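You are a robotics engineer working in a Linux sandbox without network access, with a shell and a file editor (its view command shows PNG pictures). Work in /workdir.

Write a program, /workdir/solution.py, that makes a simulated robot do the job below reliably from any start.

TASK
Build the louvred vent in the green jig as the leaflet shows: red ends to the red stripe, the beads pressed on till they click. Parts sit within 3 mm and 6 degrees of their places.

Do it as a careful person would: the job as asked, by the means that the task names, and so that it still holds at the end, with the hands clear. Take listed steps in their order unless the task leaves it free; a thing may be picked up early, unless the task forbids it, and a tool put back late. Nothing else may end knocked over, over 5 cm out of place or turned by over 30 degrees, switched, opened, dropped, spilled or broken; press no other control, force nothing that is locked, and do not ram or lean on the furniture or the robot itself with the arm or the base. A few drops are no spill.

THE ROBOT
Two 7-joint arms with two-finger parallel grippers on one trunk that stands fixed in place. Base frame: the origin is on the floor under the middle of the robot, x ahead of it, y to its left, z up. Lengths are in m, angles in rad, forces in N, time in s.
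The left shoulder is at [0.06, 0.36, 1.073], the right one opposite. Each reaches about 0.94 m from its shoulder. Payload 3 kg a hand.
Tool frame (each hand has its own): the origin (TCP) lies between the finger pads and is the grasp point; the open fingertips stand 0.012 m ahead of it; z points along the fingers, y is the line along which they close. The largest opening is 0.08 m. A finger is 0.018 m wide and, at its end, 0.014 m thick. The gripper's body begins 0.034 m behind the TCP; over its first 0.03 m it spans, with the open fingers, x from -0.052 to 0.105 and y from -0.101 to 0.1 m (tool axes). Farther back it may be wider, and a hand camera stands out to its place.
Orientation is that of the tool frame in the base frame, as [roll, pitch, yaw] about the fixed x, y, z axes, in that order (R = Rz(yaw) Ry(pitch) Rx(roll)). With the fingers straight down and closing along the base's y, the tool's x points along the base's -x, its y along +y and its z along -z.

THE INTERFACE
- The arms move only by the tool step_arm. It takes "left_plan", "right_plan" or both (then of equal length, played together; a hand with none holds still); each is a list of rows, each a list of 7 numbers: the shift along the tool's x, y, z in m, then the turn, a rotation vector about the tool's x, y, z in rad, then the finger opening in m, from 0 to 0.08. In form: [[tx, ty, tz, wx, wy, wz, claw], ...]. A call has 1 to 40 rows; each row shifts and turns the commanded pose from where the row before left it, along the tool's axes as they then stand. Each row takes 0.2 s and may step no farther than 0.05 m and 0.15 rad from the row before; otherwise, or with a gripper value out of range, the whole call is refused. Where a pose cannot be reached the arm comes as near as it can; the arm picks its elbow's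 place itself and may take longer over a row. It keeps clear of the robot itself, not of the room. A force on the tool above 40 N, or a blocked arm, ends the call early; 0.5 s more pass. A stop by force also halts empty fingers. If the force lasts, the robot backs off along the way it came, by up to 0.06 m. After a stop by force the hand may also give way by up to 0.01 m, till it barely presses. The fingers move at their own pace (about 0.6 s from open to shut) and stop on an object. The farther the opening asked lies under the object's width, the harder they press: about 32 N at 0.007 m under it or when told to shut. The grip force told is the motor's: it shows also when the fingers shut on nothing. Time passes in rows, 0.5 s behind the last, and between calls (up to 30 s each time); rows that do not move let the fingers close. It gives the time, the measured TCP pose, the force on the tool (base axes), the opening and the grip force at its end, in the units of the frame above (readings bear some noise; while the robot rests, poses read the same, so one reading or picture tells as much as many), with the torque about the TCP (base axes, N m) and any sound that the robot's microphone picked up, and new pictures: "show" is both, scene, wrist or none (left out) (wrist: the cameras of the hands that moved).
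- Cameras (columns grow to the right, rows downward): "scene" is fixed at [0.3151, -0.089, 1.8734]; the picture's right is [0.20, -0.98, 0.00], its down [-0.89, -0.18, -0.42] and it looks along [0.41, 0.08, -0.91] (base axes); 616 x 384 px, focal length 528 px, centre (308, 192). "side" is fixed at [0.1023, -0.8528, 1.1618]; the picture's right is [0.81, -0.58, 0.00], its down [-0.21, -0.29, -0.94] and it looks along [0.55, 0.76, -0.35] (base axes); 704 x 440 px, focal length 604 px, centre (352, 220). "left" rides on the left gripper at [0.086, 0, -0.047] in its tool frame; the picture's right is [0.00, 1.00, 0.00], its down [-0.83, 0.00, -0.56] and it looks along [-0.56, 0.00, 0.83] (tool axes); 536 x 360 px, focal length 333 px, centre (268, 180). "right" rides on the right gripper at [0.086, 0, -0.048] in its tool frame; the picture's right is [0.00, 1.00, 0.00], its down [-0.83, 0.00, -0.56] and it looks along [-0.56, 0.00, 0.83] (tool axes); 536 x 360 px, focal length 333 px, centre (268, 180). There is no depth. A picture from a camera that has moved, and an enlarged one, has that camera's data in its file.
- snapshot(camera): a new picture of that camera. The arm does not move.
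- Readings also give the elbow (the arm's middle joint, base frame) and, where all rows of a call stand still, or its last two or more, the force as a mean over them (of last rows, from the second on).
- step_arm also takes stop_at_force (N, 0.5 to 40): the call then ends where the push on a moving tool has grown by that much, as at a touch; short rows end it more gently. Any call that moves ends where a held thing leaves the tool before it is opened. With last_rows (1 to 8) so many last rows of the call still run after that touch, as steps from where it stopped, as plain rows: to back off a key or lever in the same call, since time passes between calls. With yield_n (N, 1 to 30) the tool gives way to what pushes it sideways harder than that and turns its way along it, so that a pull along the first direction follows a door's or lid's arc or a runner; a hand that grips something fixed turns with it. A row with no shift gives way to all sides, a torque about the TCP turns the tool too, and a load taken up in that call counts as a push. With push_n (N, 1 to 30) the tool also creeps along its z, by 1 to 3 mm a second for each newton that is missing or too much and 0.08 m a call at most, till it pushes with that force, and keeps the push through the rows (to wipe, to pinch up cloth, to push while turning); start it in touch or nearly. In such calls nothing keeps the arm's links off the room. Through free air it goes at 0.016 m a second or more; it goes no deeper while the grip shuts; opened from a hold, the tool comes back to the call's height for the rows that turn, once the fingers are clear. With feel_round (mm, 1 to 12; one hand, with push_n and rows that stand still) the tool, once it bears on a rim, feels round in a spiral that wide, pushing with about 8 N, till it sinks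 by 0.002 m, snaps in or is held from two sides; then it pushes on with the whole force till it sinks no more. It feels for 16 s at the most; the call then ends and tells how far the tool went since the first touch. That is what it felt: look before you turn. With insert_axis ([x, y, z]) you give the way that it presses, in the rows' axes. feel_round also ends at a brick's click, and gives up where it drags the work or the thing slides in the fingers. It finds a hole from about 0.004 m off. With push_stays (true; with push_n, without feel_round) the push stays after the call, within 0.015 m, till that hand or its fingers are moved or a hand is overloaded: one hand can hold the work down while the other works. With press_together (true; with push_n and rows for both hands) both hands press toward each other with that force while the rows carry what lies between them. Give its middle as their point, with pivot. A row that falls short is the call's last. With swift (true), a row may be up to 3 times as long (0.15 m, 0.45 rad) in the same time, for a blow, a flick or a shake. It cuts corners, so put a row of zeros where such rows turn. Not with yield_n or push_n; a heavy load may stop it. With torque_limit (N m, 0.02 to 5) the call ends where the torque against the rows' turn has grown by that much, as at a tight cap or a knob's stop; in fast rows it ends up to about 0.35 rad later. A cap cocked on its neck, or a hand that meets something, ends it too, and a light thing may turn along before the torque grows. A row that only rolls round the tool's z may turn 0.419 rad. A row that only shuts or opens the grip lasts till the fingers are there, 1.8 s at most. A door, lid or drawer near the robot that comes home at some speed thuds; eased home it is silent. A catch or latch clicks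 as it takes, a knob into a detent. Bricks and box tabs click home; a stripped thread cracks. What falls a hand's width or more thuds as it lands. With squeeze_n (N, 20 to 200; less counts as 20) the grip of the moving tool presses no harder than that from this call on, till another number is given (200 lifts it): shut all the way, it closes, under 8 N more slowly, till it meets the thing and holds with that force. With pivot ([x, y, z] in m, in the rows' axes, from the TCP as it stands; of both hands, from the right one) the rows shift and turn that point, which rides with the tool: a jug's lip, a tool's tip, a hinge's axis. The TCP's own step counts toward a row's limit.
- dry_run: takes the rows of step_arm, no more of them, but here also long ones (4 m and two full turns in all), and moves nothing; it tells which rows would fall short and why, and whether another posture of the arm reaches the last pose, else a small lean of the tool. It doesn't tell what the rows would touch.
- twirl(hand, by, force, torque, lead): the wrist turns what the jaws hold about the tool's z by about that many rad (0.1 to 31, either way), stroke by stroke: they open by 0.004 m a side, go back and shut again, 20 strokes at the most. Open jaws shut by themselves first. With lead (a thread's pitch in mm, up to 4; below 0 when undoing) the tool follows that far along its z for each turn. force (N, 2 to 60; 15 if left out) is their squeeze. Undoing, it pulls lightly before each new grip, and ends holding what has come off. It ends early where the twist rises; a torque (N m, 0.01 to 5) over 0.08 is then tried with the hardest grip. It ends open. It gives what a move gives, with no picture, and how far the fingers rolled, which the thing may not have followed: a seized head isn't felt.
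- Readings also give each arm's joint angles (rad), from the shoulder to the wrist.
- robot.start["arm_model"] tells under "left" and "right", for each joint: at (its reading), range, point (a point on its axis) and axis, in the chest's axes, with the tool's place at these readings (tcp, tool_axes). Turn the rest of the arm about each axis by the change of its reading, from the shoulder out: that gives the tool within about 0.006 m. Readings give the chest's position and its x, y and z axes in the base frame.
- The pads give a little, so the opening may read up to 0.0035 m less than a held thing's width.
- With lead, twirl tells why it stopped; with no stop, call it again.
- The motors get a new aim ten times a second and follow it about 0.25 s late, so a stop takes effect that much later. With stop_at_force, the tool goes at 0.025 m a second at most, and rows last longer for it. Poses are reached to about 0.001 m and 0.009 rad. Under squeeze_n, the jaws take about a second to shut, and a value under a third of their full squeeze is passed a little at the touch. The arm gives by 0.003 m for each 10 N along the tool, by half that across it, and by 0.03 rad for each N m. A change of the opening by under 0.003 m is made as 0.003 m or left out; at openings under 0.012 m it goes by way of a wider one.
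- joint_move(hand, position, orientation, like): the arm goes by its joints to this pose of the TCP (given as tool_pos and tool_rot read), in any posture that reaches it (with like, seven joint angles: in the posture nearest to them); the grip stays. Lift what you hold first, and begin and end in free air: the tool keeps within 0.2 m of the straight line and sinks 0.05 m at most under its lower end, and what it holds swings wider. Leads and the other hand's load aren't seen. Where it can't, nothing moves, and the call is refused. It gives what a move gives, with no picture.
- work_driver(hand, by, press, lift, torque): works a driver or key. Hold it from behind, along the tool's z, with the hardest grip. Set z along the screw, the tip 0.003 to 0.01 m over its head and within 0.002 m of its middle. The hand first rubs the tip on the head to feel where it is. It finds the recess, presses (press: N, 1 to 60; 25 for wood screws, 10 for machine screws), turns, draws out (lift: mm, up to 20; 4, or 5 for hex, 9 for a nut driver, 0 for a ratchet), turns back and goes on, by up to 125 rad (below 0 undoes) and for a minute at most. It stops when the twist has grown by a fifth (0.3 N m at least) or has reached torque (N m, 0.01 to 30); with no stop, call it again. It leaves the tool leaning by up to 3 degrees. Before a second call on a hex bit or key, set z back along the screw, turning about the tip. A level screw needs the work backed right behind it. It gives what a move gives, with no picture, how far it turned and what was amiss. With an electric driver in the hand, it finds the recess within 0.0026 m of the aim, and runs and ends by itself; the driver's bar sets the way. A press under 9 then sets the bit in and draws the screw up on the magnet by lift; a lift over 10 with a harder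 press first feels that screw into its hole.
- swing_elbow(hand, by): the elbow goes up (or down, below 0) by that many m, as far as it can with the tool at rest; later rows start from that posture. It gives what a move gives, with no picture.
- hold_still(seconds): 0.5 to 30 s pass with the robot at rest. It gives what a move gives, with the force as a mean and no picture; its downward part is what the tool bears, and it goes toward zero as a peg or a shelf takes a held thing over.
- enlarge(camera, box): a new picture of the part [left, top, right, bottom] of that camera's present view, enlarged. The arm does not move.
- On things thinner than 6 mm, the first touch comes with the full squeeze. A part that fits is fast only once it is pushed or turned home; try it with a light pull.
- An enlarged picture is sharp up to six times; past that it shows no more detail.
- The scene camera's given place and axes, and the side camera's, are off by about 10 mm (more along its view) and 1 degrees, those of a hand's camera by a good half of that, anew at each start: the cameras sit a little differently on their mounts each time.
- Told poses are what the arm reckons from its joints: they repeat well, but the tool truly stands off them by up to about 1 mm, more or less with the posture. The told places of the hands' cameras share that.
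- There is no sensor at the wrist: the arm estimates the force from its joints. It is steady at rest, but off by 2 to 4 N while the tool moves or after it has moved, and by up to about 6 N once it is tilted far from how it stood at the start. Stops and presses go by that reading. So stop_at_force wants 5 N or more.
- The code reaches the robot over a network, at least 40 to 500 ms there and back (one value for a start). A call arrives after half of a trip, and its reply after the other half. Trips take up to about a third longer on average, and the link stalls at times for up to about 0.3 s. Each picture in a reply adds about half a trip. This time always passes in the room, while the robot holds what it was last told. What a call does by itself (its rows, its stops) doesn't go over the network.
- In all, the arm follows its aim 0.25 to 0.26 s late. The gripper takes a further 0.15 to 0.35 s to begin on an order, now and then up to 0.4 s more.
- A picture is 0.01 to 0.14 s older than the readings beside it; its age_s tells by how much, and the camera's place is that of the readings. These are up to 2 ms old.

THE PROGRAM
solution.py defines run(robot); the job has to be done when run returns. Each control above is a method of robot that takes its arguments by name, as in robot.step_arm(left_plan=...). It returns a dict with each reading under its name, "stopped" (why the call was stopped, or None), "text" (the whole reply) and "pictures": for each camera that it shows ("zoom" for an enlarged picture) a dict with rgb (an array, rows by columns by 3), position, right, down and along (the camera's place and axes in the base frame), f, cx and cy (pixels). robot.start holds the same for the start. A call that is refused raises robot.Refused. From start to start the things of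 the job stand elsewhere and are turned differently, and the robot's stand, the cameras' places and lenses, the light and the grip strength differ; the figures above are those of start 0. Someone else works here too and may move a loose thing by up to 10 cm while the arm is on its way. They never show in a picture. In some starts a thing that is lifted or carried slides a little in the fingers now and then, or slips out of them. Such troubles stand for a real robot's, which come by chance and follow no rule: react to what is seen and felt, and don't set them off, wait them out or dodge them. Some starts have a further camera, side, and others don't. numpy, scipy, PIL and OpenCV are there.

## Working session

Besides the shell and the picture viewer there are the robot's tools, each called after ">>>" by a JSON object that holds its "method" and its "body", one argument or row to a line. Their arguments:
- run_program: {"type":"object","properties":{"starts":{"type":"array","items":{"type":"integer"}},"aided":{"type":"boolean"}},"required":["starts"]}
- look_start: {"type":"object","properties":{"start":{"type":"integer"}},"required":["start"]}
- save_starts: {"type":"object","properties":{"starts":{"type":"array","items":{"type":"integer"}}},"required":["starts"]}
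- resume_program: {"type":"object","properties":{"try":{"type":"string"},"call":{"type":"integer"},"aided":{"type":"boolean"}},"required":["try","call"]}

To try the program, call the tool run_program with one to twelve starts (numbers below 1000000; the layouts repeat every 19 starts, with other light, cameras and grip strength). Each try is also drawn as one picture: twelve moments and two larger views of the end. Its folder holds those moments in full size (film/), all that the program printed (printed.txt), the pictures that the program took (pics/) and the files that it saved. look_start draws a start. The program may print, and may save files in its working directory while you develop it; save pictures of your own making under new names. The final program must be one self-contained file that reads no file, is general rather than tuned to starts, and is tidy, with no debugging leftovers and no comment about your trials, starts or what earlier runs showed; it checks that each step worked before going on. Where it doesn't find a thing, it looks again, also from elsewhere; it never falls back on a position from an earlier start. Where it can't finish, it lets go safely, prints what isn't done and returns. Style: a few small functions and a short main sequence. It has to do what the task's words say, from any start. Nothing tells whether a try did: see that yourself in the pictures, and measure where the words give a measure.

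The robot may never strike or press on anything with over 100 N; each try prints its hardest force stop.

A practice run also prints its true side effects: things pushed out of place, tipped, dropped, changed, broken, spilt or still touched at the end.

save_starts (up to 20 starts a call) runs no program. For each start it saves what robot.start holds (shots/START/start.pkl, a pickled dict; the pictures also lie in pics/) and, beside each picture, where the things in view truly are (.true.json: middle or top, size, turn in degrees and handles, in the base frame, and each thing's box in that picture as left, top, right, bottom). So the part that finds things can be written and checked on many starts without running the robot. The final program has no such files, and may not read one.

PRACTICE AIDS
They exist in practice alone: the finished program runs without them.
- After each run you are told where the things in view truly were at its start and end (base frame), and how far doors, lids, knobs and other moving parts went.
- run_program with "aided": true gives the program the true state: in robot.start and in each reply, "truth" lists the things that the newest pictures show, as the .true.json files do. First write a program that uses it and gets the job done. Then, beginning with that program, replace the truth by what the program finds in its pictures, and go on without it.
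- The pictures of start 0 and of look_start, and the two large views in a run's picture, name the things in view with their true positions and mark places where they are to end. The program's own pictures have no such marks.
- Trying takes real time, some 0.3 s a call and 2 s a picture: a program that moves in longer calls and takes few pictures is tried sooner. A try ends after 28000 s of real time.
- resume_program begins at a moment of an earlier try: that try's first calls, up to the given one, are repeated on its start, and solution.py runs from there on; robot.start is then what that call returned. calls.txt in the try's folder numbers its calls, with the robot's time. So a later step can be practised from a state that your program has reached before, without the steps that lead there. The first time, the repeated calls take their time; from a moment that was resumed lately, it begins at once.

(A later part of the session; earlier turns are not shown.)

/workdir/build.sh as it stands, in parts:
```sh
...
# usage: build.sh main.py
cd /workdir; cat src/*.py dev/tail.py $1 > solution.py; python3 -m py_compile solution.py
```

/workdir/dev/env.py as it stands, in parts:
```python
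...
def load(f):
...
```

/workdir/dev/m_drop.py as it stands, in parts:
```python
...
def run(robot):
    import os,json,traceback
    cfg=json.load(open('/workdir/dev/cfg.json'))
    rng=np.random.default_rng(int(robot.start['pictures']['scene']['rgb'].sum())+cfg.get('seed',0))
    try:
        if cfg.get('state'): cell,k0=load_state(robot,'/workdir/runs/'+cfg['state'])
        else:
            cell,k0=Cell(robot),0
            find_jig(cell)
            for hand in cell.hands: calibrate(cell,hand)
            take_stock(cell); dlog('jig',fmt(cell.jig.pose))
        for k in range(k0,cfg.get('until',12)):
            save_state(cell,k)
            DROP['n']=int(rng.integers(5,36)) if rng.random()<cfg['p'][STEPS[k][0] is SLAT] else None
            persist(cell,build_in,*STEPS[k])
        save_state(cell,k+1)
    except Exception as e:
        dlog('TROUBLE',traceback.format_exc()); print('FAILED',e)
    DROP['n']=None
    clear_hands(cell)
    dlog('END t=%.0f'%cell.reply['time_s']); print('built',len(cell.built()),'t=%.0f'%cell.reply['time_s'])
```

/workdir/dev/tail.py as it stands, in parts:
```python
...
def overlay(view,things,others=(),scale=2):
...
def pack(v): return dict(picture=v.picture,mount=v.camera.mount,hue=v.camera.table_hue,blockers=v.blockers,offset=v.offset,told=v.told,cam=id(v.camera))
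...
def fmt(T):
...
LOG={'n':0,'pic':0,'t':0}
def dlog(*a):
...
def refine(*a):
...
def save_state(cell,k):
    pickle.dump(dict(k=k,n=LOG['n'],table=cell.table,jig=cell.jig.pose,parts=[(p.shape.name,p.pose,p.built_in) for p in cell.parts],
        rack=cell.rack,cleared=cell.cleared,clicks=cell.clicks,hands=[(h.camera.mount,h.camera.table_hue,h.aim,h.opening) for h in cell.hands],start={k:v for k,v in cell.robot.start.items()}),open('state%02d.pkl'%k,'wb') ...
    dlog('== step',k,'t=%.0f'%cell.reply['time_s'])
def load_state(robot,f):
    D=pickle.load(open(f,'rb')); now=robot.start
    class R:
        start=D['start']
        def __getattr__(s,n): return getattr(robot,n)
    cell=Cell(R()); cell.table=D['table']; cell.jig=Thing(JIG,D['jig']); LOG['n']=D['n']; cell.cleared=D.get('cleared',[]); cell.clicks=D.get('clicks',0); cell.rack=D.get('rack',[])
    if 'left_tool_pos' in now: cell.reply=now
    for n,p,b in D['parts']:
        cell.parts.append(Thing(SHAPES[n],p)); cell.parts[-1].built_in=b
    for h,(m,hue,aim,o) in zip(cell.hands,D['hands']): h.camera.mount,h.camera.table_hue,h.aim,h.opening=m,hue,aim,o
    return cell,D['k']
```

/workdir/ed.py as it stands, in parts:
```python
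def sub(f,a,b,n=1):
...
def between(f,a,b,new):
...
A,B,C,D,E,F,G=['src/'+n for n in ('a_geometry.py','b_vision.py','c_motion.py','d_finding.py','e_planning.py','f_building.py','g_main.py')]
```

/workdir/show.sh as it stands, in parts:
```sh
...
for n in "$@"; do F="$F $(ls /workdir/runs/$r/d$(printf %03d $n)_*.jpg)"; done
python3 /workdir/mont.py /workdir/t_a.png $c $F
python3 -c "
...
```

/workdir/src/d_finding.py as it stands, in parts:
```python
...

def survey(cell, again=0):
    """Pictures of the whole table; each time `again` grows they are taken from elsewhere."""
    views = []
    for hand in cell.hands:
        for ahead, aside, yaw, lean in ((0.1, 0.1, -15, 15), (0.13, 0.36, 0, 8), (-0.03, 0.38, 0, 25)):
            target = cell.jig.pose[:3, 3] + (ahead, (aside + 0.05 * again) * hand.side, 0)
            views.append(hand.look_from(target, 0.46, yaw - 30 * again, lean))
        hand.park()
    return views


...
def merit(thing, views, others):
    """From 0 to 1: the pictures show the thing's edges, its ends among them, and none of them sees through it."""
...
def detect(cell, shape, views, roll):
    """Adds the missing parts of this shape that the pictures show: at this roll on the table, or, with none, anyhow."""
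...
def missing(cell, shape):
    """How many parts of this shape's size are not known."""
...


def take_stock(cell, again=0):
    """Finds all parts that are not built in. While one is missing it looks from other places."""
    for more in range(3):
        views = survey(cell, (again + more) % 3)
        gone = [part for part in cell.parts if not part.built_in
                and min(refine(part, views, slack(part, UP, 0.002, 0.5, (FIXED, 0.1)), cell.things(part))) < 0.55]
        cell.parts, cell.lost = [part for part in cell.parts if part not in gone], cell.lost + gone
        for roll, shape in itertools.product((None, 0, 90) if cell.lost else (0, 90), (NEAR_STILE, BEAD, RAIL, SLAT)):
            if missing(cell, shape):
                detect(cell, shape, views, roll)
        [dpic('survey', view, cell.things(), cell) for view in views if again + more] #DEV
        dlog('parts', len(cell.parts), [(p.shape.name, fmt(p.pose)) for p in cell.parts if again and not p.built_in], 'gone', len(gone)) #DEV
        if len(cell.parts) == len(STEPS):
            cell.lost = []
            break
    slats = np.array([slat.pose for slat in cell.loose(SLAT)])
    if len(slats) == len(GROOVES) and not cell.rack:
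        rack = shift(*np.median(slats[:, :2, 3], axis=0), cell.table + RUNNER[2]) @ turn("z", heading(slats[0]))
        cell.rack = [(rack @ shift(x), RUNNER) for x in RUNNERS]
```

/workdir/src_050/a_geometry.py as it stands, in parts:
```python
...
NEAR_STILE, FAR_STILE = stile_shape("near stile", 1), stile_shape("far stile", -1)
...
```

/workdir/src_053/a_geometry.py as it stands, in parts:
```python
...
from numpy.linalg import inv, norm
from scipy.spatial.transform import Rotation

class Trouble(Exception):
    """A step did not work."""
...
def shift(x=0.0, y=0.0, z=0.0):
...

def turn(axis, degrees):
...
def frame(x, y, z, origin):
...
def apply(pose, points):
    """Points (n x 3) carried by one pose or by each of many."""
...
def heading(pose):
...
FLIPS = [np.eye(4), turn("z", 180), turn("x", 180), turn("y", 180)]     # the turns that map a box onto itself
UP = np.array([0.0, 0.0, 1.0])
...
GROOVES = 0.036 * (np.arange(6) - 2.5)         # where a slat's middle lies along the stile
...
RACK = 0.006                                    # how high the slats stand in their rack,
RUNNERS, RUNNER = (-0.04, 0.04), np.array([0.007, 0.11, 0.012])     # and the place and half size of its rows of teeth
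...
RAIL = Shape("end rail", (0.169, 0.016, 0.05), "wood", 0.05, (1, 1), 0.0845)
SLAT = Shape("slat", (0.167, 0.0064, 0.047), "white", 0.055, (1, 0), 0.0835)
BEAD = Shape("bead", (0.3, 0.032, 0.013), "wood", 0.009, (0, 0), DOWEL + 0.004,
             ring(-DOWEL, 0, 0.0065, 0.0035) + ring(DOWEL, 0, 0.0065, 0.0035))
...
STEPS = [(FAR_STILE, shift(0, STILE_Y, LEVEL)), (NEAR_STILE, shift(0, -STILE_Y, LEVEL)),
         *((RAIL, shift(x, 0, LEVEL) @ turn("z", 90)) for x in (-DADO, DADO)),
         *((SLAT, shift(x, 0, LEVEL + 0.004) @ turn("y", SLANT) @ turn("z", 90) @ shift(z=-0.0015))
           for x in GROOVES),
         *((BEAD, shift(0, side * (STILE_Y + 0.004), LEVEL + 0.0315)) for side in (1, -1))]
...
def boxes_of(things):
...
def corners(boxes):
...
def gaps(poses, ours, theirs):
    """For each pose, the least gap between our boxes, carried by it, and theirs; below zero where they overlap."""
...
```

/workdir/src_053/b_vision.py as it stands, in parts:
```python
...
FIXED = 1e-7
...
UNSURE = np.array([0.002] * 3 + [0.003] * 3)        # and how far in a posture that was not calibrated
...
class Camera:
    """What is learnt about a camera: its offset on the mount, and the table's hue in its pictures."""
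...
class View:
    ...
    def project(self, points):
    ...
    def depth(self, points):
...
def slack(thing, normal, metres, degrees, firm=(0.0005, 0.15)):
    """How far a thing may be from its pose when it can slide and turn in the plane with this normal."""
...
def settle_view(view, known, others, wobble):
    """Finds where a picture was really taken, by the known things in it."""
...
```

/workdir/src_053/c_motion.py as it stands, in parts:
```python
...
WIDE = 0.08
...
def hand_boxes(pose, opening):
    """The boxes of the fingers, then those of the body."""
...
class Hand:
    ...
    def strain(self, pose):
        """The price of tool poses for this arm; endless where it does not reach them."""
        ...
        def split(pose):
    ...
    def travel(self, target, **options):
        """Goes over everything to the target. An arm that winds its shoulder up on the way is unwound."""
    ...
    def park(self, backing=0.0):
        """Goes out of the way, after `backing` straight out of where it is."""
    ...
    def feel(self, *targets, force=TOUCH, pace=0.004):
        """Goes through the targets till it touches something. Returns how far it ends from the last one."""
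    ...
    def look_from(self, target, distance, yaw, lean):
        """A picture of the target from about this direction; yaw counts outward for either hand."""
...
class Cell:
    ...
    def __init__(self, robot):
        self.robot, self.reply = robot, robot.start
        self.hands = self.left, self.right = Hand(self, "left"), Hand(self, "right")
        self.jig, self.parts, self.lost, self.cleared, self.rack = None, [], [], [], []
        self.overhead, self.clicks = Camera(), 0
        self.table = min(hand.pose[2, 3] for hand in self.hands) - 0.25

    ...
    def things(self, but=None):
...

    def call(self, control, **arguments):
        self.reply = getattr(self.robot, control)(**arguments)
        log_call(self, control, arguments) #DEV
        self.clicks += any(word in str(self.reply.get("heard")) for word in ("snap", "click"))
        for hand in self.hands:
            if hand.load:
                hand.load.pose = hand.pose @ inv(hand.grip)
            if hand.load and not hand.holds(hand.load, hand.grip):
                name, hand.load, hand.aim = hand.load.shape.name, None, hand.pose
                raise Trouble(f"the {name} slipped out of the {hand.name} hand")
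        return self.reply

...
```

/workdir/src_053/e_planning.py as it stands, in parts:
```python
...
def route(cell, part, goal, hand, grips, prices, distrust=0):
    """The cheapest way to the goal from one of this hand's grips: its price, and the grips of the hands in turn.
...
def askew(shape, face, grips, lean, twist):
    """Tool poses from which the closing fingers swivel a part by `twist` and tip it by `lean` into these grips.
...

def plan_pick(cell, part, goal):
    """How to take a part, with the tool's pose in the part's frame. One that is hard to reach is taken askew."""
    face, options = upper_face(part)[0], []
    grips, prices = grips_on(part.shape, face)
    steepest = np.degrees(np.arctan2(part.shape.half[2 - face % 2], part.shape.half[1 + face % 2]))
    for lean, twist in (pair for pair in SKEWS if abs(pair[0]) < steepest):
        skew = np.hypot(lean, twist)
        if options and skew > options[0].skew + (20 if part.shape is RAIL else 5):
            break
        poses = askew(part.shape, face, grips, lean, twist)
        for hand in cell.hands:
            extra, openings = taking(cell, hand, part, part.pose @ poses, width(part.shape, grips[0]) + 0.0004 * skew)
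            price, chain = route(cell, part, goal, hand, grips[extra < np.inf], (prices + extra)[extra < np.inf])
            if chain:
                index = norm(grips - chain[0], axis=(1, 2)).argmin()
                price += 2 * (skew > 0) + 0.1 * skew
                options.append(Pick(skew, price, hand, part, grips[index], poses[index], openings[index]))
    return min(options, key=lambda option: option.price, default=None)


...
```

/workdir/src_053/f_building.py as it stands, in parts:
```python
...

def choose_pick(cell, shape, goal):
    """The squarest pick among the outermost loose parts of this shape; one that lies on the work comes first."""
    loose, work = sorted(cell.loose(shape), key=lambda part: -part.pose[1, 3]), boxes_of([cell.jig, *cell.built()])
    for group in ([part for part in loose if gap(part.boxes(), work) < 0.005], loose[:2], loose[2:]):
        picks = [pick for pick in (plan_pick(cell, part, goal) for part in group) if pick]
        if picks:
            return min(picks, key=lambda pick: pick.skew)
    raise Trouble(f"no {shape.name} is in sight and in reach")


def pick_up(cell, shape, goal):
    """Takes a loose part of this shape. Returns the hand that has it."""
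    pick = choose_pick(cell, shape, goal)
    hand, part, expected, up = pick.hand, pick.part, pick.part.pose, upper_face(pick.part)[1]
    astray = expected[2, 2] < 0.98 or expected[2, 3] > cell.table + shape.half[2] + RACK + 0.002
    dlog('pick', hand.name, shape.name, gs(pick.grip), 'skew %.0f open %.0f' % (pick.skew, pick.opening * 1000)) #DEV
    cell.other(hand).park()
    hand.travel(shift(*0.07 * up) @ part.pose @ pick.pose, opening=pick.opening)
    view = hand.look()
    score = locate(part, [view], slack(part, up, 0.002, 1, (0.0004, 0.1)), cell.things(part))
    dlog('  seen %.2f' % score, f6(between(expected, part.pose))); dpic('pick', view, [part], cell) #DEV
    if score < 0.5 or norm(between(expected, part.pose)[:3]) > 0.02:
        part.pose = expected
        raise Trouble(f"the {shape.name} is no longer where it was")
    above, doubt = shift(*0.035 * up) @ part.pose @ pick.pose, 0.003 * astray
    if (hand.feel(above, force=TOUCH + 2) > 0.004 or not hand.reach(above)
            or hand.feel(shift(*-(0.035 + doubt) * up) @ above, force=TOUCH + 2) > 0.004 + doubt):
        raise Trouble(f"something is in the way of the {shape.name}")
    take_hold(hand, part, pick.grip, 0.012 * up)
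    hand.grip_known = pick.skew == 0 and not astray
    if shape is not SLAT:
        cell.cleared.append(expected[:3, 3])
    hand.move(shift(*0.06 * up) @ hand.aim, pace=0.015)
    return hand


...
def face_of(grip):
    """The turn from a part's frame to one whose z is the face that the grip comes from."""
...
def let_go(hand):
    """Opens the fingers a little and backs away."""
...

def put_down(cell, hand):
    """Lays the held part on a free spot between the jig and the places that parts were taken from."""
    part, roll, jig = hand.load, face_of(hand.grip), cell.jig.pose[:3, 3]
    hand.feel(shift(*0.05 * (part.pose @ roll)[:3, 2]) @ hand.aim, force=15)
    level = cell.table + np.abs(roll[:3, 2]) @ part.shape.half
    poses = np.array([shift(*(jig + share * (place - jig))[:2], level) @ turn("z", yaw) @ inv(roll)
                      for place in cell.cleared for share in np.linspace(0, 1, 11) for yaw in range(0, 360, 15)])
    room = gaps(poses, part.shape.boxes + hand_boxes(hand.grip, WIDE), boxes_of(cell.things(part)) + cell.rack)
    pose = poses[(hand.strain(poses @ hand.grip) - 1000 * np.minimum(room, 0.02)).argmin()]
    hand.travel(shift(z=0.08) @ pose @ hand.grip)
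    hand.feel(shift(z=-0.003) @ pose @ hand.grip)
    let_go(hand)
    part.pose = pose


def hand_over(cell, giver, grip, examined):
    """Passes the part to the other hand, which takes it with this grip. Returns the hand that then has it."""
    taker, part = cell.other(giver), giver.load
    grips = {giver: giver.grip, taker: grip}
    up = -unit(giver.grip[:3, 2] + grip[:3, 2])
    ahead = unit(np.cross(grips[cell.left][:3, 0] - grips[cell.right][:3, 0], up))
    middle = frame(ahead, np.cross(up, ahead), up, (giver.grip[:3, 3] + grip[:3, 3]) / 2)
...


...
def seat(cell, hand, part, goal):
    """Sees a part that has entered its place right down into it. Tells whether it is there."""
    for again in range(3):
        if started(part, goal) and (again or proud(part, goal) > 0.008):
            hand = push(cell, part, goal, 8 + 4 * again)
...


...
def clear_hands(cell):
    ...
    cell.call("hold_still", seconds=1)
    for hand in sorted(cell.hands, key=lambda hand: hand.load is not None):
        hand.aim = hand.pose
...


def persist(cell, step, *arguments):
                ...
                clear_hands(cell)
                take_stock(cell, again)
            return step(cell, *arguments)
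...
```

```bash
cd /workdir; python3 - <<'E'
exec(open('ed.py').read())
between(D,'def take_stock(',None,'''def look_closely(cell, place):
    """Pictures of a place from all round."""
    hand = cell.left if place[1] > 0 else cell.right
    views = [hand.look_from([*place[:2], cell.table + 0.03], 0.33, yaw, lean)
             for yaw, lean in ((20, 0), (-30, 28), (-80, 0), (-135, 12))]
    hand.park()
    return views


def take_stock(cell, again=0):
    """Finds all parts that are not built in. While one is missing it looks from other places."""
    for more in range(3):
        views = survey(cell, more)
        for part in [part for part in cell.parts if not part.built_in]:
            if min(refine(part, views, slack(part, UP, 0.002, 0.5, (FIXED, 0.1)), cell.things(part))) < 0.55:
                cell.lose(part)
        for part in cell.lost[:2]:
            views += look_closely(cell, part.pose[:3, 3])
        for view in views if cell.lost else ():
            settle_view(view, cell.things(), [], UNSURE)
        dstock(cell, views) #DEV
        for roll, shape in itertools.product((None, 0, 90) if cell.lost else (0, 90), (NEAR_STILE, BEAD, RAIL, SLAT)):
            if missing(cell, shape):
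                detect(cell, shape, views, roll)
        dfound(cell, views) #DEV
        if len(cell.parts) == len(STEPS):
            cell.lost = []
            break
    slats = np.array([slat.pose for slat in cell.loose(SLAT)])
    if len(slats) == len(GROOVES) and not cell.rack:
        rack = shift(*np.median(slats[:, :2, 3], axis=0), cell.table + RUNNER[2]) @ turn("z", heading(slats[0]))
        cell.rack = [(rack @ shift(x), RUNNER) for x in RUNNERS]
        cell.area = Delaunay(corners(boxes_of(cell.things()))[:, :2])
''')
sub(D,'def take_stock(cell, again=0):','def take_stock(cell):')
sub(D,'for more in range(3):\n        views = survey(cell, more)','for again in range(3):\n        views = survey(cell, again)')
sub(D,'def survey(cell, again=0):','def survey(cell, again):')
sub(F,'take_stock(cell, again)','take_stock(cell)')
sub(A,'from scipy.spatial.transform','from scipy.spatial import Delaunay\nfrom scipy.spatial.transform')
sub(C,'''self.jig, self.parts, self.lost, self.cleared, self.rack = None, [], [], [], []
        self.overhead, self.clicks = Camera(), 0''','''self.jig, self.parts, self.lost, self.rack = None, [], [], []
        self.overhead, self.area, self.clicks = Camera(), None, 0''')
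sub(C,'''    def call(self''','''    def lose(self, part):
        self.parts.remove(part)
        self.lost.append(part)

    def call(self''')
sub(C,'''                name, hand.load, hand.aim = hand.load.shape.name, None, hand.pose
                raise Trouble(f"the {name} slipped out of the {hand.name} hand")''','''                part, hand.load, hand.aim = hand.load, None, hand.pose
                raise Trouble(f"the {part.shape.name} slipped out of the {hand.name} hand")''')
sub(F,'''    if shape is not SLAT:
        cell.cleared.append(expected[:3, 3])
''','')
sub(F,'''        part.pose = expected
        raise''','''        cell.lose(part)
        raise''')
between(F,'def choose_pick(','def pick_up(','''def astray(cell, part):
    """Whether a part has fallen over or lies on top of something."""
    return part.pose[2, 2] < 0.995 or part.pose[2, 3] > cell.table + part.shape.half[2] + RACK + 0.002


def choose_pick(cell, shape, goal):
    """The squarest pick among the outermost loose parts of this shape; those astray come first, from the top down."""
    loose = sorted(cell.loose(shape), key=lambda part: -part.pose[1, 3])
    fallen = [[part] for part in sorted(loose, key=lambda part: -part.pose[2, 3]) if astray(cell, part)]
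    for group in (*fallen, loose[:2], loose[2:]):
        picks = [pick for pick in (plan_pick(cell, part, goal) or plan_pick(cell, part) for part in group) if pick]
        if picks:
            return min(picks, key=lambda pick: pick.skew)
    raise Trouble(f"no {shape.name} is in sight and in reach")


''')
sub(F,'''    astray = expected[2, 2] < 0.98 or expected[2, 3] > cell.table + shape.half[2] + RACK + 0.002
''','''    doubt = 0.003 * astray(cell, part)
''')
sub(F,"above, doubt = shift(*0.035 * up) @ part.pose @ pick.pose, 0.003 * astray","above = shift(*0.035 * up) @ part.pose @ pick.pose")
sub(F,"pick.skew == 0 and not astray","not (pick.skew or doubt)")
between(F,'def put_down(','def hand_over(','''def put_down(cell, hand):
    """Lays the held part on a free spot of the work area, where the hand can take it again either way round."""
    part, roll = hand.load, face_of(hand.grip)
    hand.feel(shift(*0.05 * (part.pose @ roll)[:3, 2]) @ hand.aim, force=15)
    spots = itertools.product(*map(np.arange, cell.area.min_bound, cell.area.max_bound, (0.03, 0.03)))
    poses = np.array([shift(*spot, cell.table + np.abs(roll[:3, 2]) @ part.shape.half) for spot in spots])
    poses = np.concatenate([poses @ turn("z", yaw) @ inv(roll) for yaw in range(0, 360, 15)])
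    inside = (cell.area.find_simplex(apply(poses, corners(part.shape.boxes))[..., :2] ) >= 0).all(axis=1)
    prices = hand.strain(poses @ hand.grip) + np.minimum(hand.strain(poses @ hand.grip @ FLIPS[1]), 5)
    poses, prices = poses[inside & (prices < np.inf)], prices[inside & (prices < np.inf)]
    room = gaps(poses, part.shape.boxes + hand_boxes(hand.grip, WIDE), boxes_of(cell.things(part)) + cell.rack)
    pose = poses[(prices - 1000 * np.minimum(room, 0.01) - 100 * np.minimum(room, 0.03)).argmin()]
    dlog('  put down', fmt(pose)) #DEV
    hand.travel(shift(z=0.08) @ pose @ hand.grip)
    hand.feel(shift(z=-0.003) @ pose @ hand.grip)
    let_go(hand)
    part.pose = pose


''')
sub(F,'[..., :2] )','[..., :2])')
sub(E,'''def plan_pick(cell, part, goal):
    """How to take a part, with the tool's pose in the part's frame. One that is hard to reach is taken askew."""''','''def plan_pick(cell, part, goal=None):
    """How to take a part to its goal, or just up; the pose is in the part's frame. One hard to reach is taken askew."""''')
sub(E,'''            price, chain = route(cell, part, goal, hand, grips[extra < np.inf], (prices + extra)[extra < np.inf])
            if chain:''','''            totals, able = prices + extra, extra < np.inf
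            price, chain = totals.min(), [grips[totals.argmin()]]
            if goal is not None:
                price, chain = route(cell, part, goal, hand, grips[able], totals[able])
            if price < np.inf:''')
s=open('dev/tail.py').read()
s=s.replace("cleared=cell.cleared,","area=cell.area,").replace("cell.cleared=D.get('cleared',[]);","cell.area=D.get('area');")
s+='''
def dstock(cell,views):
    LOG['known']=list(cell.parts)
    if cell.lost:
        LOG['pic']+=1; LOG['stock']=LOG['pic']
        pickle.dump(dict(views=[pack(v) for v in views],table=cell.table,jig=cell.jig.pose,rack=cell.rack,area=cell.area,parts=[(p.shape.name,p.pose,p.built_in) for p in cell.parts],lost=[(p.shape.name,p.pose) for p in cell.lost]),open('d%03d_stock.pkl'%LOG['pic'],'wb'))
def tile(cell,views,new):
    P=(new or cell.lost)[0].pose[None,:3,3].copy(); P[0,2]=min(P[0,2],0.78)
    v=min(views,key=lambda v:norm(v.project(P)[0]-v.size/2)+2000*v.depth(P)[0]*v.pose[2,2]**-2); c=v.project(P)[0]
    return cv2.getRectSubPix(overlay(v,new,cell.things(),2),(480,400),tuple(map(float,2*c)))
def dfound(cell,views):
    new=[p for p in cell.parts if p not in LOG['known']]
    if not cell.lost: return dlog('parts',len(cell.parts))
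    dlog('parts',len(cell.parts),'pic',LOG['stock'],'lost',[(p.shape.name,fmt(p.pose)) for p in cell.lost],'new',[(p.shape.name,fmt(p.pose),'%.2f'%merit(p,views,cell.things(p))) for p in new])
    cv2.imwrite('d%03d_stock.jpg'%LOG['stock'],tile(cell,views,new)[...,::-1])
'''
open('dev/tail.py','w').write(s)
s=open('dev/m_drop.py').read()
s=s.replace("int(rng.integers(5,36))","int(rng.integers(0,5) if rng.random()<cfg.get('early',0.6) else rng.integers(7,40))")
open('dev/m_drop.py','w').write(s)
E
sed -i 's/for hand in sorted(cell.hands, key=lambda hand: hand.load is not None):/&/' src/f_building.py
echo '{"until":12,"p":[0.3,0.5]}' > dev/cfg.json; ./build.sh dev/m_drop.py; cat dr.py sm.sh lg.sh
```

```text
import sys,glob,re
for d in sorted(glob.glob('/workdir/runs/%s*'%sys.argv[1])):
    print('===',d.split('/')[-1]); on=False; last=None; base=None; nt=0
    for l in open(d+'/log.txt'):
        l=l.rstrip()
        if '== step' in l: on=False; step=l; nt=0
        if ('DROP' in l or 'TROUBLE' in l or 'left the tool' in l) and not on: on=True; print(step)
        if not on or not l.startswith('['): continue
        if 'parts ' in l:
            P=re.findall(r"\('([a-z ]+)', '\[([^\]]*)\]'\)",l)
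            odd=[]
            for n,p in P:
                v=[float(x) for x in p.replace('|','').split()]
                if abs(v[3])>2 or abs(v[4])>2 or (n=='slat' and abs(v[2]-751)>3): odd.append('%s %.0f %.0f %.0f | %.0f %.0f %.0f'%(n,*v))
            l=l.split('[(')[0]+' '+'; '.join(odd)
        elif any(k in l for k in ('sight err','lined up','Traceback','touch')): continue
        elif 'measure' in l: l=l.split(' err')[0]
        body=l.split('] ',1)[1]
        if 'TROUBLE' in l: nt+=1
        if nt<=int(sys.argv[2]): print(l[:150])
#!/bin/bash
# usage: sm.sh run-prefix : short summary of the unusual events
for d in /workdir/runs/$1*; do echo "=== $(basename $d) $(tail -1 $d/log.txt)"; grep -E "TROUBLE|examine|skew [1-9]|gone [1-9]|stopped|Error|OOR|thud|measure 0\.[0-5]|measure 0\... 0\.[0-5]" $d/log.txt | grep -v "touch" | cut -c1-${2:-170}; done
#!/bin/bash
# usage: lg.sh run from to
awk -v a=$2 -v b=$3 '{ if (match($0,/^\[[0-9]+\]/)) n=substr($0,2,RLENGTH-2)+0; if (n>=a && n<=b) print }' /workdir/runs/$1/log.txt | sed "s/out of reach, approached as far as the arm can/OOR/; s/ (1 is at the shoulder)//; s/'stops so far[^']*', //" | cut -c1-220
```

```bash
cd /workdir; sed -i 's/for part in cell.lost\[:2\]:/for part in cell.lost[-2:]:/' src/d_finding.py; ./build.sh dev/m_drop.py; cat > dr.py <<'E'
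import sys,glob,re
# drop/recovery summary: dr.py RUNPREFIX maxTroubles [v]
for d in sorted(glob.glob('/workdir/runs/%s*'%sys.argv[1])):
    print('===',d.split('/')[-1]); on=False; nt=0
    for l in open(d+'/log.txt'):
        l=l.rstrip()
        if '== step' in l: on=False; step=l; nt=0
        if ('DROP' in l or 'TROUBLE' in l or 'left the tool' in l) and not on: on=True; print(step)
        if not on or not l.startswith('['): continue
        if 'parts ' in l:
            l=re.sub(r'(\d)\.\d+(?=[ \]])',r'\1',l).replace("'",'').replace('[(','').replace(')]','')
        elif len(sys.argv)<4 and not any(k in l for k in ('TROUBLE','DROP',' pick ','put down','stopped','END')): continue
        elif any(k in l for k in ('sight err','lined up','Traceback','touch')): continue
        elif 'measure' in l: l=l.split(' err')[0]
        if 'slipped' in l and 'DROP' in last: continue
        last=l
        if 'TROUBLE' in l: nt+=1
        if nt<=int(sys.argv[2]): print(l[:210])
E
sed -i "s/on=False; nt=0$/on=False; nt=0; last=''/" dr.py
cat > stk.py <<'E'
import sys,glob,cv2,numpy as np
# montage of stock tiles: stk.py RUNPREFIX [max per run]
T=[]
for d in sorted(glob.glob('/workdir/runs/%s*'%sys.argv[1])):
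    for f in sorted(glob.glob(d+'/d*_stock.jpg'))[:int(sys.argv[2]) if len(sys.argv)>2 else 99]:
        im=cv2.resize(cv2.imread(f),(320,267),interpolation=cv2.INTER_AREA); cv2.putText(im,d.split('start')[1]+':'+f.split('/')[-1][1:4],(4,14),0,0.5,(0,255,255),1); T.append(im)
T=T[int(sys.argv[3]) if len(sys.argv)>3 else 0:][:30]
while len(T)%6: T.append(0*T[0])
cv2.imwrite('/workdir/t_a.png',np.vstack([np.hstack(T[i:i+6]) for i in range(0,len(T),6)]))
E
```

```text
(no output)
```

>>> {"method": "run_program", "body": {
  "starts": [85,86,87,88,89,90]
}}

```text
start 85: the program ran to its end; ended at 1509 s after 688 calls; force stops 0; side effects: none; picture: runs/054_start85/film.png
truly, at the start (base frame, m): near stile middle [0.74, -0.228, 0.751], turned -2.0 degrees; far stile middle [0.792, -0.293, 0.751], turned 3.0 degrees; end rail middle [0.675, 0.467, 0.747], turned 83.0 degrees; end rail middle [0.795, 0.332, 0.747], turned 163.0 degrees; louvre slat middle [0.655, 0.405, 0.751], turned -90.0 degrees; louvre slat middle [0.655, 0.369, 0.751], turned -90.0 degrees; louvre slat middle [0.655, 0.333, 0.751], turned -90.0 degrees; louvre slat middle [0.655, 0.297, 0.751], turned -90.0 degrees; louvre slat middle [0.655, 0.261, 0.751], turned -90.0 degrees; louvre slat middle [0.655, 0.225, 0.751], turned -90.0 degrees; face bead middle [0.76, -0.359, 0.728], turned 3.0 degrees; face bead middle [0.732, -0.488, 0.728], turned 28.0 degrees
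truly, at the end (base frame, m): near stile middle [0.622, 0.001, 0.761], turned -90.0 degrees; far stile middle [0.798, 0.001, 0.761], turned -90.0 degrees; end rail middle [0.71, 0.134, 0.757], turned 90.0 degrees; end rail middle [0.71, -0.134, 0.757], turned -90.0 degrees; louvre slat middle [0.708, 0.091, 0.76], turned -90.0 degrees; louvre slat middle [0.709, 0.055, 0.76], turned -90.0 degrees; louvre slat middle [0.709, 0.019, 0.76], turned -90.0 degrees; louvre slat middle [0.71, -0.017, 0.76], turned -90.0 degrees; louvre slat middle [0.71, -0.089, 0.76], turned 90.0 degrees; louvre slat middle [0.709, -0.053, 0.76], turned -90.0 degrees; face bead middle [0.802, 0.001, 0.789], turned 90.0 degrees; face bead middle [0.618, 0.001, 0.789], turned 90.0 degrees
Trouble: the end rail slipped out of the left hand.
Trouble: the slat slipped out of the left hand.
Trouble: the slat slipped out of the left hand.
Trouble: no slat is in sight and in reach.
Trouble: the bead slipped out of the right hand.
built 12 t=1508

start 86: the program ran to its end; ended at 2929 s after 1131 calls; force stops 0; side effects: none; picture: runs/054_start86/film.png
truly, at the start (base frame, m): near stile middle [0.774, -0.285, 0.751], turned -1.0 degrees; far stile middle [0.686, -0.345, 0.751], turned 3.0 degrees; end rail middle [0.807, 0.242, 0.747], turned 9.0 degrees; end rail middle [0.917, 0.266, 0.747], turned -160.0 degrees; louvre slat middle [0.655, 0.355, 0.751], turned -90.0 degrees; louvre slat middle [0.655, 0.319, 0.751], turned -90.0 degrees; louvre slat middle [0.655, 0.283, 0.751], turned -90.0 degrees; louvre slat middle [0.655, 0.247, 0.751], turned -90.0 degrees; louvre slat middle [0.655, 0.211, 0.751], turned -90.0 degrees; louvre slat middle [0.655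, 0.175, 0.751], turned -90.0 degrees; face bead middle [0.767, -0.422, 0.728], turned -3.0 degrees; face bead middle [0.736, -0.496, 0.728], turned 4.0 degrees
truly, at the end (base frame, m): near stile middle [0.622, -0.049, 0.761], turned -90.0 degrees; far stile middle [0.798, -0.049, 0.761], turned -90.0 degrees; end rail middle [0.711, 0.084, 0.757], turned 90.0 degrees; end rail middle [0.711, -0.184, 0.757], turned -90.0 degrees; louvre slat middle [0.688, 0.135, 0.735], turned -90.0 degrees; louvre slat middle [0.709, 0.041, 0.76], turned -90.0 degrees; louvre slat middle [0.708, 0.005, 0.76], turned -90.0 degrees; louvre slat middle [0.71, -0.031, 0.76], turned 90.0 degrees; louvre slat middle [0.725, -0.139, 0.769], turned -3.0 degrees; louvre slat middle [0.71, -0.067, 0.76], turned -90.0 degrees; face bead middle [0.767, -0.422, 0.728], turned -3.0 degrees; face bead middle [0.736, -0.496, 0.728], turned 4.0 degrees
Trouble: the far stile slipped out of the right hand.
Trouble: the end rail slipped out of the left hand.
Trouble: the end rail is no longer where it was.
Trouble: the slat slipped out of the left hand.
Trouble: the slat slipped out of the right hand.
Trouble: no slat is in sight and in reach.
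Trouble: no slat is in sight and in reach.
Trouble: no slat is in sight and in reach.
Trouble: no slat is in sight and in reach.
Trouble: no slat is in sight and in reach.
Trouble: no slat is in sight and in reach.
FAILED the same step went wrong again and again
built 8 t=2929

start 87: the program ran to its end; ended at 1006 s after 520 calls; force stops 0; side effects: none; picture: runs/054_start87/film.png
truly, at the start (base frame, m): near stile middle [0.898, -0.273, 0.751], turned 170.0 degrees; far stile middle [0.772, -0.365, 0.751], turned -4.0 degrees; end rail middle [0.782, 0.278, 0.747], turned 12.0 degrees; end rail middle [0.933, 0.312, 0.747], turned 134.0 degrees; louvre slat middle [0.655, 0.355, 0.751], turned -90.0 degrees; louvre slat middle [0.655, 0.319, 0.751], turned -90.0 degrees; louvre slat middle [0.655, 0.283, 0.751], turned -90.0 degrees; louvre slat middle [0.655, 0.247, 0.751], turned -90.0 degrees; louvre slat middle [0.655, 0.211, 0.751], turned -90.0 degrees; louvre slat middle [0.655, 0.175, 0.751], turned -90.0 degrees; face bead middle [0.72, -0.422, 0.728], turned 0.0 degrees; face bead middle [0.71, -0.551, 0.728], turned 6.0 degrees
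truly, at the end (base frame, m): near stile middle [0.622, -0.049, 0.761], turned -90.0 degrees; far stile middle [0.798, -0.05, 0.761], turned -90.0 degrees; end rail middle [0.71, 0.084, 0.757], turned 90.0 degrees; end rail middle [0.71, -0.184, 0.757], turned -90.0 degrees; louvre slat middle [0.71, 0.041, 0.76], turned -90.0 degrees; louvre slat middle [0.71, 0.005, 0.76], turned -90.0 degrees; louvre slat middle [0.71, -0.031, 0.76], turned 90.0 degrees; louvre slat middle [0.71, -0.067, 0.76], turned 90.0 degrees; louvre slat middle [0.709, -0.103, 0.76], turned -90.0 degrees; louvre slat middle [0.709, -0.139, 0.76], turned -90.0 degrees; face bead middle [0.802, -0.05, 0.789], turned 90.0 degrees; face bead middle [0.618, -0.049, 0.789], turned 90.0 degrees
Trouble: the far stile slipped out of the right hand.
Trouble: the slat slipped out of the left hand.
Trouble: the slat slipped out of the left hand.
built 12 t=1006

start 88: the program ran to its end; ended at 1339 s after 568 calls; force stops 0; side effects: none; picture: runs/054_start88/film.png
truly, at the start (base frame, m): near stile middle [0.803, -0.244, 0.751], turned 5.0 degrees; far stile middle [0.747, -0.338, 0.751], turned -15.0 degrees; end rail middle [0.831, 0.416, 0.747], turned 85.0 degrees; end rail middle [0.878, 0.246, 0.747], turned 102.0 degrees; louvre slat middle [0.655, 0.355, 0.751], turned -90.0 degrees; louvre slat middle [0.655, 0.319, 0.751], turned -90.0 degrees; louvre slat middle [0.655, 0.283, 0.751], turned -90.0 degrees; louvre slat middle [0.655, 0.247, 0.751], turned -90.0 degrees; louvre slat middle [0.655, 0.211, 0.751], turned -90.0 degrees; louvre slat middle [0.655, 0.175, 0.751], turned -90.0 degrees; face bead middle [0.716, -0.428, 0.728], turned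 -2.0 degrees; face bead middle [0.796, -0.545, 0.728], turned 159.0 degrees
truly, at the end (base frame, m): near stile middle [0.622, -0.049, 0.761], turned -90.0 degrees; far stile middle [0.798, -0.049, 0.761], turned -90.0 degrees; end rail middle [0.71, 0.084, 0.757], turned 90.0 degrees; end rail middle [0.71, -0.184, 0.757], turned 90.0 degrees; louvre slat middle [0.71, 0.041, 0.76], turned -90.0 degrees; louvre slat middle [0.71, 0.005, 0.76], turned -90.0 degrees; louvre slat middle [0.709, -0.031, 0.76], turned 90.0 degrees; louvre slat middle [0.709, -0.067, 0.76], turned 90.0 degrees; louvre slat middle [0.709, -0.103, 0.76], turned -90.0 degrees; louvre slat middle [0.71, -0.139, 0.76], turned -90.0 degrees; face bead middle [0.802, -0.049, 0.789], turned 90.0 degrees; face bead middle [0.618, -0.049, 0.789], turned -90.0 degrees
Trouble: the slat slipped out of the left hand.
Trouble: the slat slipped out of the left hand.
Trouble: the slat slipped out of the right hand.
Trouble: the bead slipped out of the right hand.
built 12 t=1338

start 89: the program ran to its end; ended at 1313 s after 594 calls; force stops 0; side effects: none; picture: runs/054_start89/film.png
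truly, at the start (base frame, m): near stile middle [0.815, -0.233, 0.751], turned 15.0 degrees; far stile middle [0.708, -0.363, 0.751], turned 4.0 degrees; end rail middle [0.939, 0.251, 0.747], turned 28.0 degrees; end rail middle [0.826, 0.24, 0.747], turned 7.0 degrees; louvre slat middle [0.655, 0.355, 0.751], turned -90.0 degrees; louvre slat middle [0.655, 0.319, 0.751], turned -90.0 degrees; louvre slat middle [0.655, 0.283, 0.751], turned -90.0 degrees; louvre slat middle [0.655, 0.247, 0.751], turned -90.0 degrees; louvre slat middle [0.655, 0.211, 0.751], turned -90.0 degrees; louvre slat middle [0.655, 0.175, 0.751], turned -90.0 degrees; face bead middle [0.769, -0.449, 0.728], turned -9.0 degrees; face bead middle [0.745, -0.564, 0.728], turned 6.0 degrees
truly, at the end (base frame, m): near stile middle [0.622, -0.05, 0.761], turned -90.0 degrees; far stile middle [0.798, -0.049, 0.761], turned -90.0 degrees; end rail middle [0.71, -0.184, 0.757], turned 90.0 degrees; end rail middle [0.71, 0.084, 0.757], turned 90.0 degrees; louvre slat middle [0.709, 0.041, 0.76], turned -90.0 degrees; louvre slat middle [0.71, 0.005, 0.76], turned -90.0 degrees; louvre slat middle [0.71, -0.031, 0.76], turned 90.0 degrees; louvre slat middle [0.71, -0.067, 0.76], turned -90.0 degrees; louvre slat middle [0.709, -0.139, 0.76], turned -90.0 degrees; louvre slat middle [0.71, -0.103, 0.76], turned -90.0 degrees; face bead middle [0.802, -0.049, 0.789], turned 90.0 degrees; face bead middle [0.618, -0.05, 0.789], turned 90.0 degrees
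Trouble: the slat slipped out of the left hand.
Trouble: the slat slipped out of the left hand.
Trouble: the slat slipped out of the right hand.
Trouble: the slat slipped out of the left hand.
Trouble: the bead is no longer where it was.
built 12 t=1313

start 90: the program ran to its end; ended at 1050 s after 553 calls; force stops 0; side effects: none; picture: runs/054_start90/film.png
truly, at the start (base frame, m): near stile middle [0.677, -0.233, 0.751], turned -4.0 degrees; far stile middle [0.713, -0.293, 0.751], turned -175.0 degrees; end rail middle [0.889, 0.088, 0.747], turned -23.0 degrees; end rail middle [0.928, 0.34, 0.747], turned -9.0 degrees; louvre slat middle [0.655, 0.405, 0.751], turned -90.0 degrees; louvre slat middle [0.655, 0.369, 0.751], turned -90.0 degrees; louvre slat middle [0.655, 0.333, 0.751], turned -90.0 degrees; louvre slat middle [0.655, 0.297, 0.751], turned -90.0 degrees; louvre slat middle [0.655, 0.261, 0.751], turned -90.0 degrees; louvre slat middle [0.655, 0.225, 0.751], turned -90.0 degrees; face bead middle [0.69, -0.375, 0.728], turned 3.0 degrees; face bead middle [0.76, -0.533, 0.728], turned 10.0 degrees
truly, at the end (base frame, m): near stile middle [0.622, 0.001, 0.761], turned -90.0 degrees; far stile middle [0.798, 0.001, 0.761], turned -90.0 degrees; end rail middle [0.709, -0.134, 0.757], turned -90.0 degrees; end rail middle [0.709, 0.134, 0.757], turned 90.0 degrees; louvre slat middle [0.711, 0.091, 0.76], turned -90.0 degrees; louvre slat middle [0.711, 0.055, 0.76], turned -90.0 degrees; louvre slat middle [0.71, 0.019, 0.76], turned -90.0 degrees; louvre slat middle [0.71, -0.017, 0.76], turned -90.0 degrees; louvre slat middle [0.709, -0.053, 0.76], turned 90.0 degrees; louvre slat middle [0.649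, 0.191, 0.736], turned -90.0 degrees; face bead middle [0.69, -0.375, 0.728], turned 3.0 degrees; face bead middle [0.76, -0.533, 0.728], turned 10.0 degrees
Trouble: the end rail does not go in.
Trouble: the slat slipped out of the left hand.
Trouble: the slat slipped out of the left hand.
Trouble: the slat slipped out of the right hand.
Trouble: no slat is in sight and in reach.
Trouble: no slat is in sight and in reach.
Trouble: no slat is in sight and in reach.
Trouble: no slat is in sight and in reach.
Trouble: no slat is in sight and in reach.
FAILED the same step went wrong again and again
built 9 t=1050
```

```bash
cd /workdir; python3 dr.py 054 4; python3 stk.py 054 6
```

```text
=== 054_start85
[105] == step 2 t=219
[115] DROP left [650.0 469.4 834.4 | 179.79 0.11 173.09]
[143] parts 12 pic 13 lost end rail, [676 466 817 | -0 0 173] new end rail, [672 465 746 | -0 -0 168], 0.89
[143] pick left end rail 25/0/+/17 skew 0 open 44
[293] == step 7 t=587
[304] DROP left [669.9 -79.2 860.8 | 144.50 8.31 174.52]
[333] parts 12 pic 48 lost slat, [709 -65 837 | 35 -0 0] new slat, [722 -77 765 | -84 15 -162], 0.87
[333] pick left slat -50/0/-/0 skew 0 open 75
[383] == step 8 t=795
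[393] DROP left [622.4 55.5 897.9 | 179.97 4.93 90.47]
[421] parts 11 pic 57 lost slat, [622 -7 870 | 0 5 -89] new []
[446] parts 11 pic 58 lost slat, [622 -7 870 | 0 5 -89] new []
[470] parts 11 pic 59 lost slat, [622 -7 870 | 0 5 -89] new []
[470] pick right slat -38/-10/-/22 skew 0 open 34
[498] == step 9 t=1094
[498] TROUBLE no slat is in sight and in reach
[527] parts 12 pic 65 lost slat, [622 -7 870 | 0 5 -89] new slat, [673 -213 724 | -89 0 8], 0.86
[527] pick left slat -75/-10/-/0 skew 0 open 75
[599] == step 11 t=1326
[609] DROP right [699.5 -505.8 806.3 | 179.79 -0.23 -152.18]
[638] parts 12 pic 79 lost bead, [734 -489 798 | 0 0 27] new bead, [733 -491 727 | -0 0 -154], 0.85
[638] pick right bead 38/0/+/8 skew 0 open 60
=== 054_start86
[45] == step 0 t=98
[53] DROP right [699.0 -343.2 838.4 | 179.91 -19.88 -176.41]
[81] parts 12 pic 2 lost far stile, [687 -344 819 | 0 -0 3] new far stile, [685 -341 746 | 0 0 4], 0.86
[81] pick right far stile 12/20/-/19 skew 0 open 42
[166] == step 2 t=374
[177] DROP left [802.1 268.1 834.5 | 179.39 0.23 99.12]
[205] parts 12 pic 25 lost end rail, [805 244 817 | -0 0 98] new end rail, [832 247 729 | 89 0 -80], 0.91
[205] pick left end rail -62/-10/-/-0 skew 30 open 80
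[250] == step 3 t=564
[255] TROUBLE the end rail is no longer where it was
[285] parts 12 pic 34 lost end rail, [921 269 745 | -0 0 114] new end rail, [928 274 746 | -0 -0 120], 0.90
[285] pick left end rail 62/10/+/23 skew 10 open 48
[314] == step 4 t=707
[324] DROP left [692.8 31.8 859.0 | 146.73 8.42 174.52]
[354] parts 12 pic 42 lost slat, [716 43 840 | 32 -0 0] new slat, [686 133 724 | 89 -0 0], 0.70
[354] pick left slat -25/-10/-/22 skew 0 open 26
[440] == step 7 t=999
[452] DROP right [659.0 -119.1 827.7 | 145.13 0.29 -179.91]
[490] parts 10 pic 62 lost slat, [708 -109 810 | 34 -0 0]), (slat, [686 133 724 | 89 -0 -0] new []
[523] parts 10 pic 63 lost slat, [708 -109 810 | 34 -0 0]), (slat, [686 133 724 | 89 -0 -0] new []
[556] parts 10 pic 64 lost slat, [708 -109 810 | 34 -0 0]), (slat, [686 133 724 | 89 -0 -0] new []
[556] pick right slat -25/0/-/20 skew 0 open 34
[583] == step 8 t=1384
[587] TROUBLE no slat is in sight and in reach
[624] parts 10 pic 71 lost slat, [708 -109 810 | 34 -0 0]), (slat, [686 133 724 | 89 -0 -0] new []
[656] parts 10 pic 72 lost slat, [708 -109 810 | 34 -0 0]), (slat, [686 133 724 | 89 -0 -0] new []
[690] parts 10 pic 73 lost slat, [708 -109 810 | 34 -0 0]), (slat, [686 133 724 | 89 -0 -0] new []
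[694] TROUBLE no slat is in sight and in reach
[732] parts 10 pic 75 lost slat, [708 -109 810 | 34 -0 0]), (slat, [686 133 724 | 89 -0 -0] new []
[765] parts 10 pic 76 lost slat, [708 -109 810 | 34 -0 0]), (slat, [686 133 724 | 89 -0 -0] new []
[797] parts 10 pic 77 lost slat, [708 -109 810 | 34 -0 0]), (slat, [686 133 724 | 89 -0 -0] new []
[801] TROUBLE no slat is in sight and in reach
[839] parts 10 pic 79 lost slat, [708 -109 810 | 34 -0 0]), (slat, [686 133 724 | 89 -0 -0] new []
[871] parts 10 pic 80 lost slat, [708 -109 810 | 34 -0 0]), (slat, [686 133 724 | 89 -0 -0] new []
[905] parts 10 pic 81 lost slat, [708 -109 810 | 34 -0 0]), (slat, [686 133 724 | 89 -0 -0] new []
[909] TROUBLE no slat is in sight and in reach
[948] parts 10 pic 83 lost slat, [708 -109 810 | 34 -0 0]), (slat, [686 133 724 | 89 -0 -0] new []
[980] parts 10 pic 84 lost slat, [708 -109 810 | 34 -0 0]), (slat, [686 133 724 | 89 -0 -0] new []
[1013] parts 10 pic 85 lost slat, [708 -109 810 | 34 -0 0]), (slat, [686 133 724 | 89 -0 -0] new []
=== 054_start87
[46] == step 0 t=86
[55] DROP right [760.3 -364.2 847.5 | 179.91 10.03 -4.58]
[83] parts 12 pic 2 lost far stile, [773 -367 819 | -0 0 -4] new far stile, [772 -364 746 | 0 -0 -5], 0.84
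[83] pick right far stile -12/10/+/28 skew 0 open 50
[209] == step 4 t=419
[218] DROP left [628.5 355.1 845.4 | -179.79 9.80 -179.91]
[246] parts 12 pic 29 lost slat, [653 354 823 | -0 0 -0] new slat, [651 355 751 | 0 0 179], 0.86
[246] pick left slat 25/10/+/22 skew 0 open 26
[294] == step 6 t=569
[302] DROP left [591.7 283.0 845.0 | 179.91 10.20 179.97]
[330] parts 12 pic 41 lost slat, [651 284 823 | 0 -0 0] new slat, [653 283 751 | 0 -0 -179], 0.87
[330] pick left slat 62/10/+/22 skew 0 open 26
=== 054_start88
[175] == step 4 t=398
[184] DROP left [630.6 354.3 845.8 | 179.98 10.14 179.91]
[212] parts 12 pic 30 lost slat, [655 351 824 | 0 -0 0] new slat, [654 355 751 | -0 0 -179], 0.88
[212] pick left slat 25/10/+/22 skew 0 open 26
[262] == step 6 t=593
[271] DROP left [592.2 282.0 845.0 | -179.97 10.03 -179.68]
[300] parts 12 pic 42 lost slat, [654 281 823 | -0 -0 0] new slat, [655 283 751 | 0 -0 -0], 0.90
[300] pick left slat -62/-10/-/22 skew 0 open 26
[408] == step 9 t=945
[416] DROP right [628.6 175.7 845.1 | 179.91 10.31 179.97]
[445] parts 12 pic 62 lost slat, [651 177 823 | 0 -0 0] new slat, [656 174 751 | -0 -0 0], 0.88
[445] pick right slat -25/-10/-/22 skew 0 open 34
[499] == step 11 t=1174
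[508] DROP right [667.0 -320.8 855.2 | -179.56 -0.17 -149.03]
[537] parts 12 pic 74 lost bead, [697 -302 847 | 0 -0 -149] new bead, [751 -420 728 | -0 -0 9], 0.91
[537] pick right bead -38/0/-/8 skew 0 open 60
=== 054_start89
[199] == step 6 t=407
[207] DROP left [592.3 282.4 844.2 | 179.79 10.08 179.91]
[236] parts 12 pic 33 lost slat, [653 284 822 | 0 -0 0] new slat, [652 283 751 | -0 -0 0], 0.88
[236] pick left slat -62/-10/-/22 skew 0 open 26
[281] == step 7 t=596
[291] DROP left [591.5 247.3 845.0 | 179.98 10.43 -179.91]
[320] parts 12 pic 43 lost slat, [652 244 823 | 0 -0 -0] new slat, [650 246 751 | -0 -0 0], 0.89
[320] pick right slat -75/0/-/26 skew 0 open 26
[347] == step 8 t=753
[355] DROP right [629.0 209.6 844.5 | -179.91 10.08 -179.79]
[384] parts 12 pic 50 lost slat, [653 210 822 | -0 -0 -0] new slat, [653 217 746 | -81 -0 175], 0.85
[384] pick right slat -25/0/-/20 skew 0 open 34
[412] == step 9 t=904
[431] DROP left [624.2 17.6 884.3 | -160.60 -14.78 128.51]
[460] parts 12 pic 59 lost slat, [661 -27 868 | -77 -13 129] new slat, [673 -30 783 | 88 1 -27], 0.84
[460] pick left slat -50/0/-/-0 skew 0 open 75
[505] == step 10 t=1120
[508] TROUBLE the bead is no longer where it was
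[536] parts 12 pic 68 lost bead, [767 -449 728 | -0 -0 171] new bead, [839 -474 728 | -0 0 -8], 0.91
[536] pick right bead -38/-10/-/9 skew 0 open 60
=== 054_start90
[155] == step 3 t=292
[161]    ! ['stopped in row 1 (left hand): the held thing left the tool; the commanded pose is now the measured one']
[169] TROUBLE the end rail does not go in
[172]   put down [826.2 356.1 746.6 | 0.00 0.00 45.00]
[193] parts 12
[193] pick left end rail -38/0/-/17 skew 0 open 44
[243] == step 5 t=453
[251] DROP left [615.2 370.4 838.4 | 179.97 0.40 -179.97]
[280] parts 12 pic 34 lost slat, [653 372 823 | 0 -0 -0] new slat, [649 372 751 | 0 -0 179], 0.85
[280] pick left slat 25/10/+/22 skew 0 open 34
[335] == step 7 t=624
[345] DROP left [616.5 298.7 850.7 | -179.68 9.91 179.79]
[374] parts 12 pic 47 lost slat, [652 297 823 | -0 0 -0] new slat, [654 299 751 | -0 0 -0], 0.85
[374] pick left slat -38/-10/-/27 skew 0 open 34
[445] == step 9 t=845
[453] DROP right [617.3 225.1 845.8 | -179.68 9.80 179.79]
[482] parts 12 pic 60 lost slat, [653 221 823 | -0 0 -0] new slat, [648 190 735 | 57 0 -179], 0.88
[482] TROUBLE no slat is in sight and in reach
[499] parts 12
[499] TROUBLE no slat is in sight and in reach
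[516] parts 12
[516] TROUBLE no slat is in sight and in reach
[533] parts 12
[533] TROUBLE no slat is in sight and in reach
[550] parts 12
```

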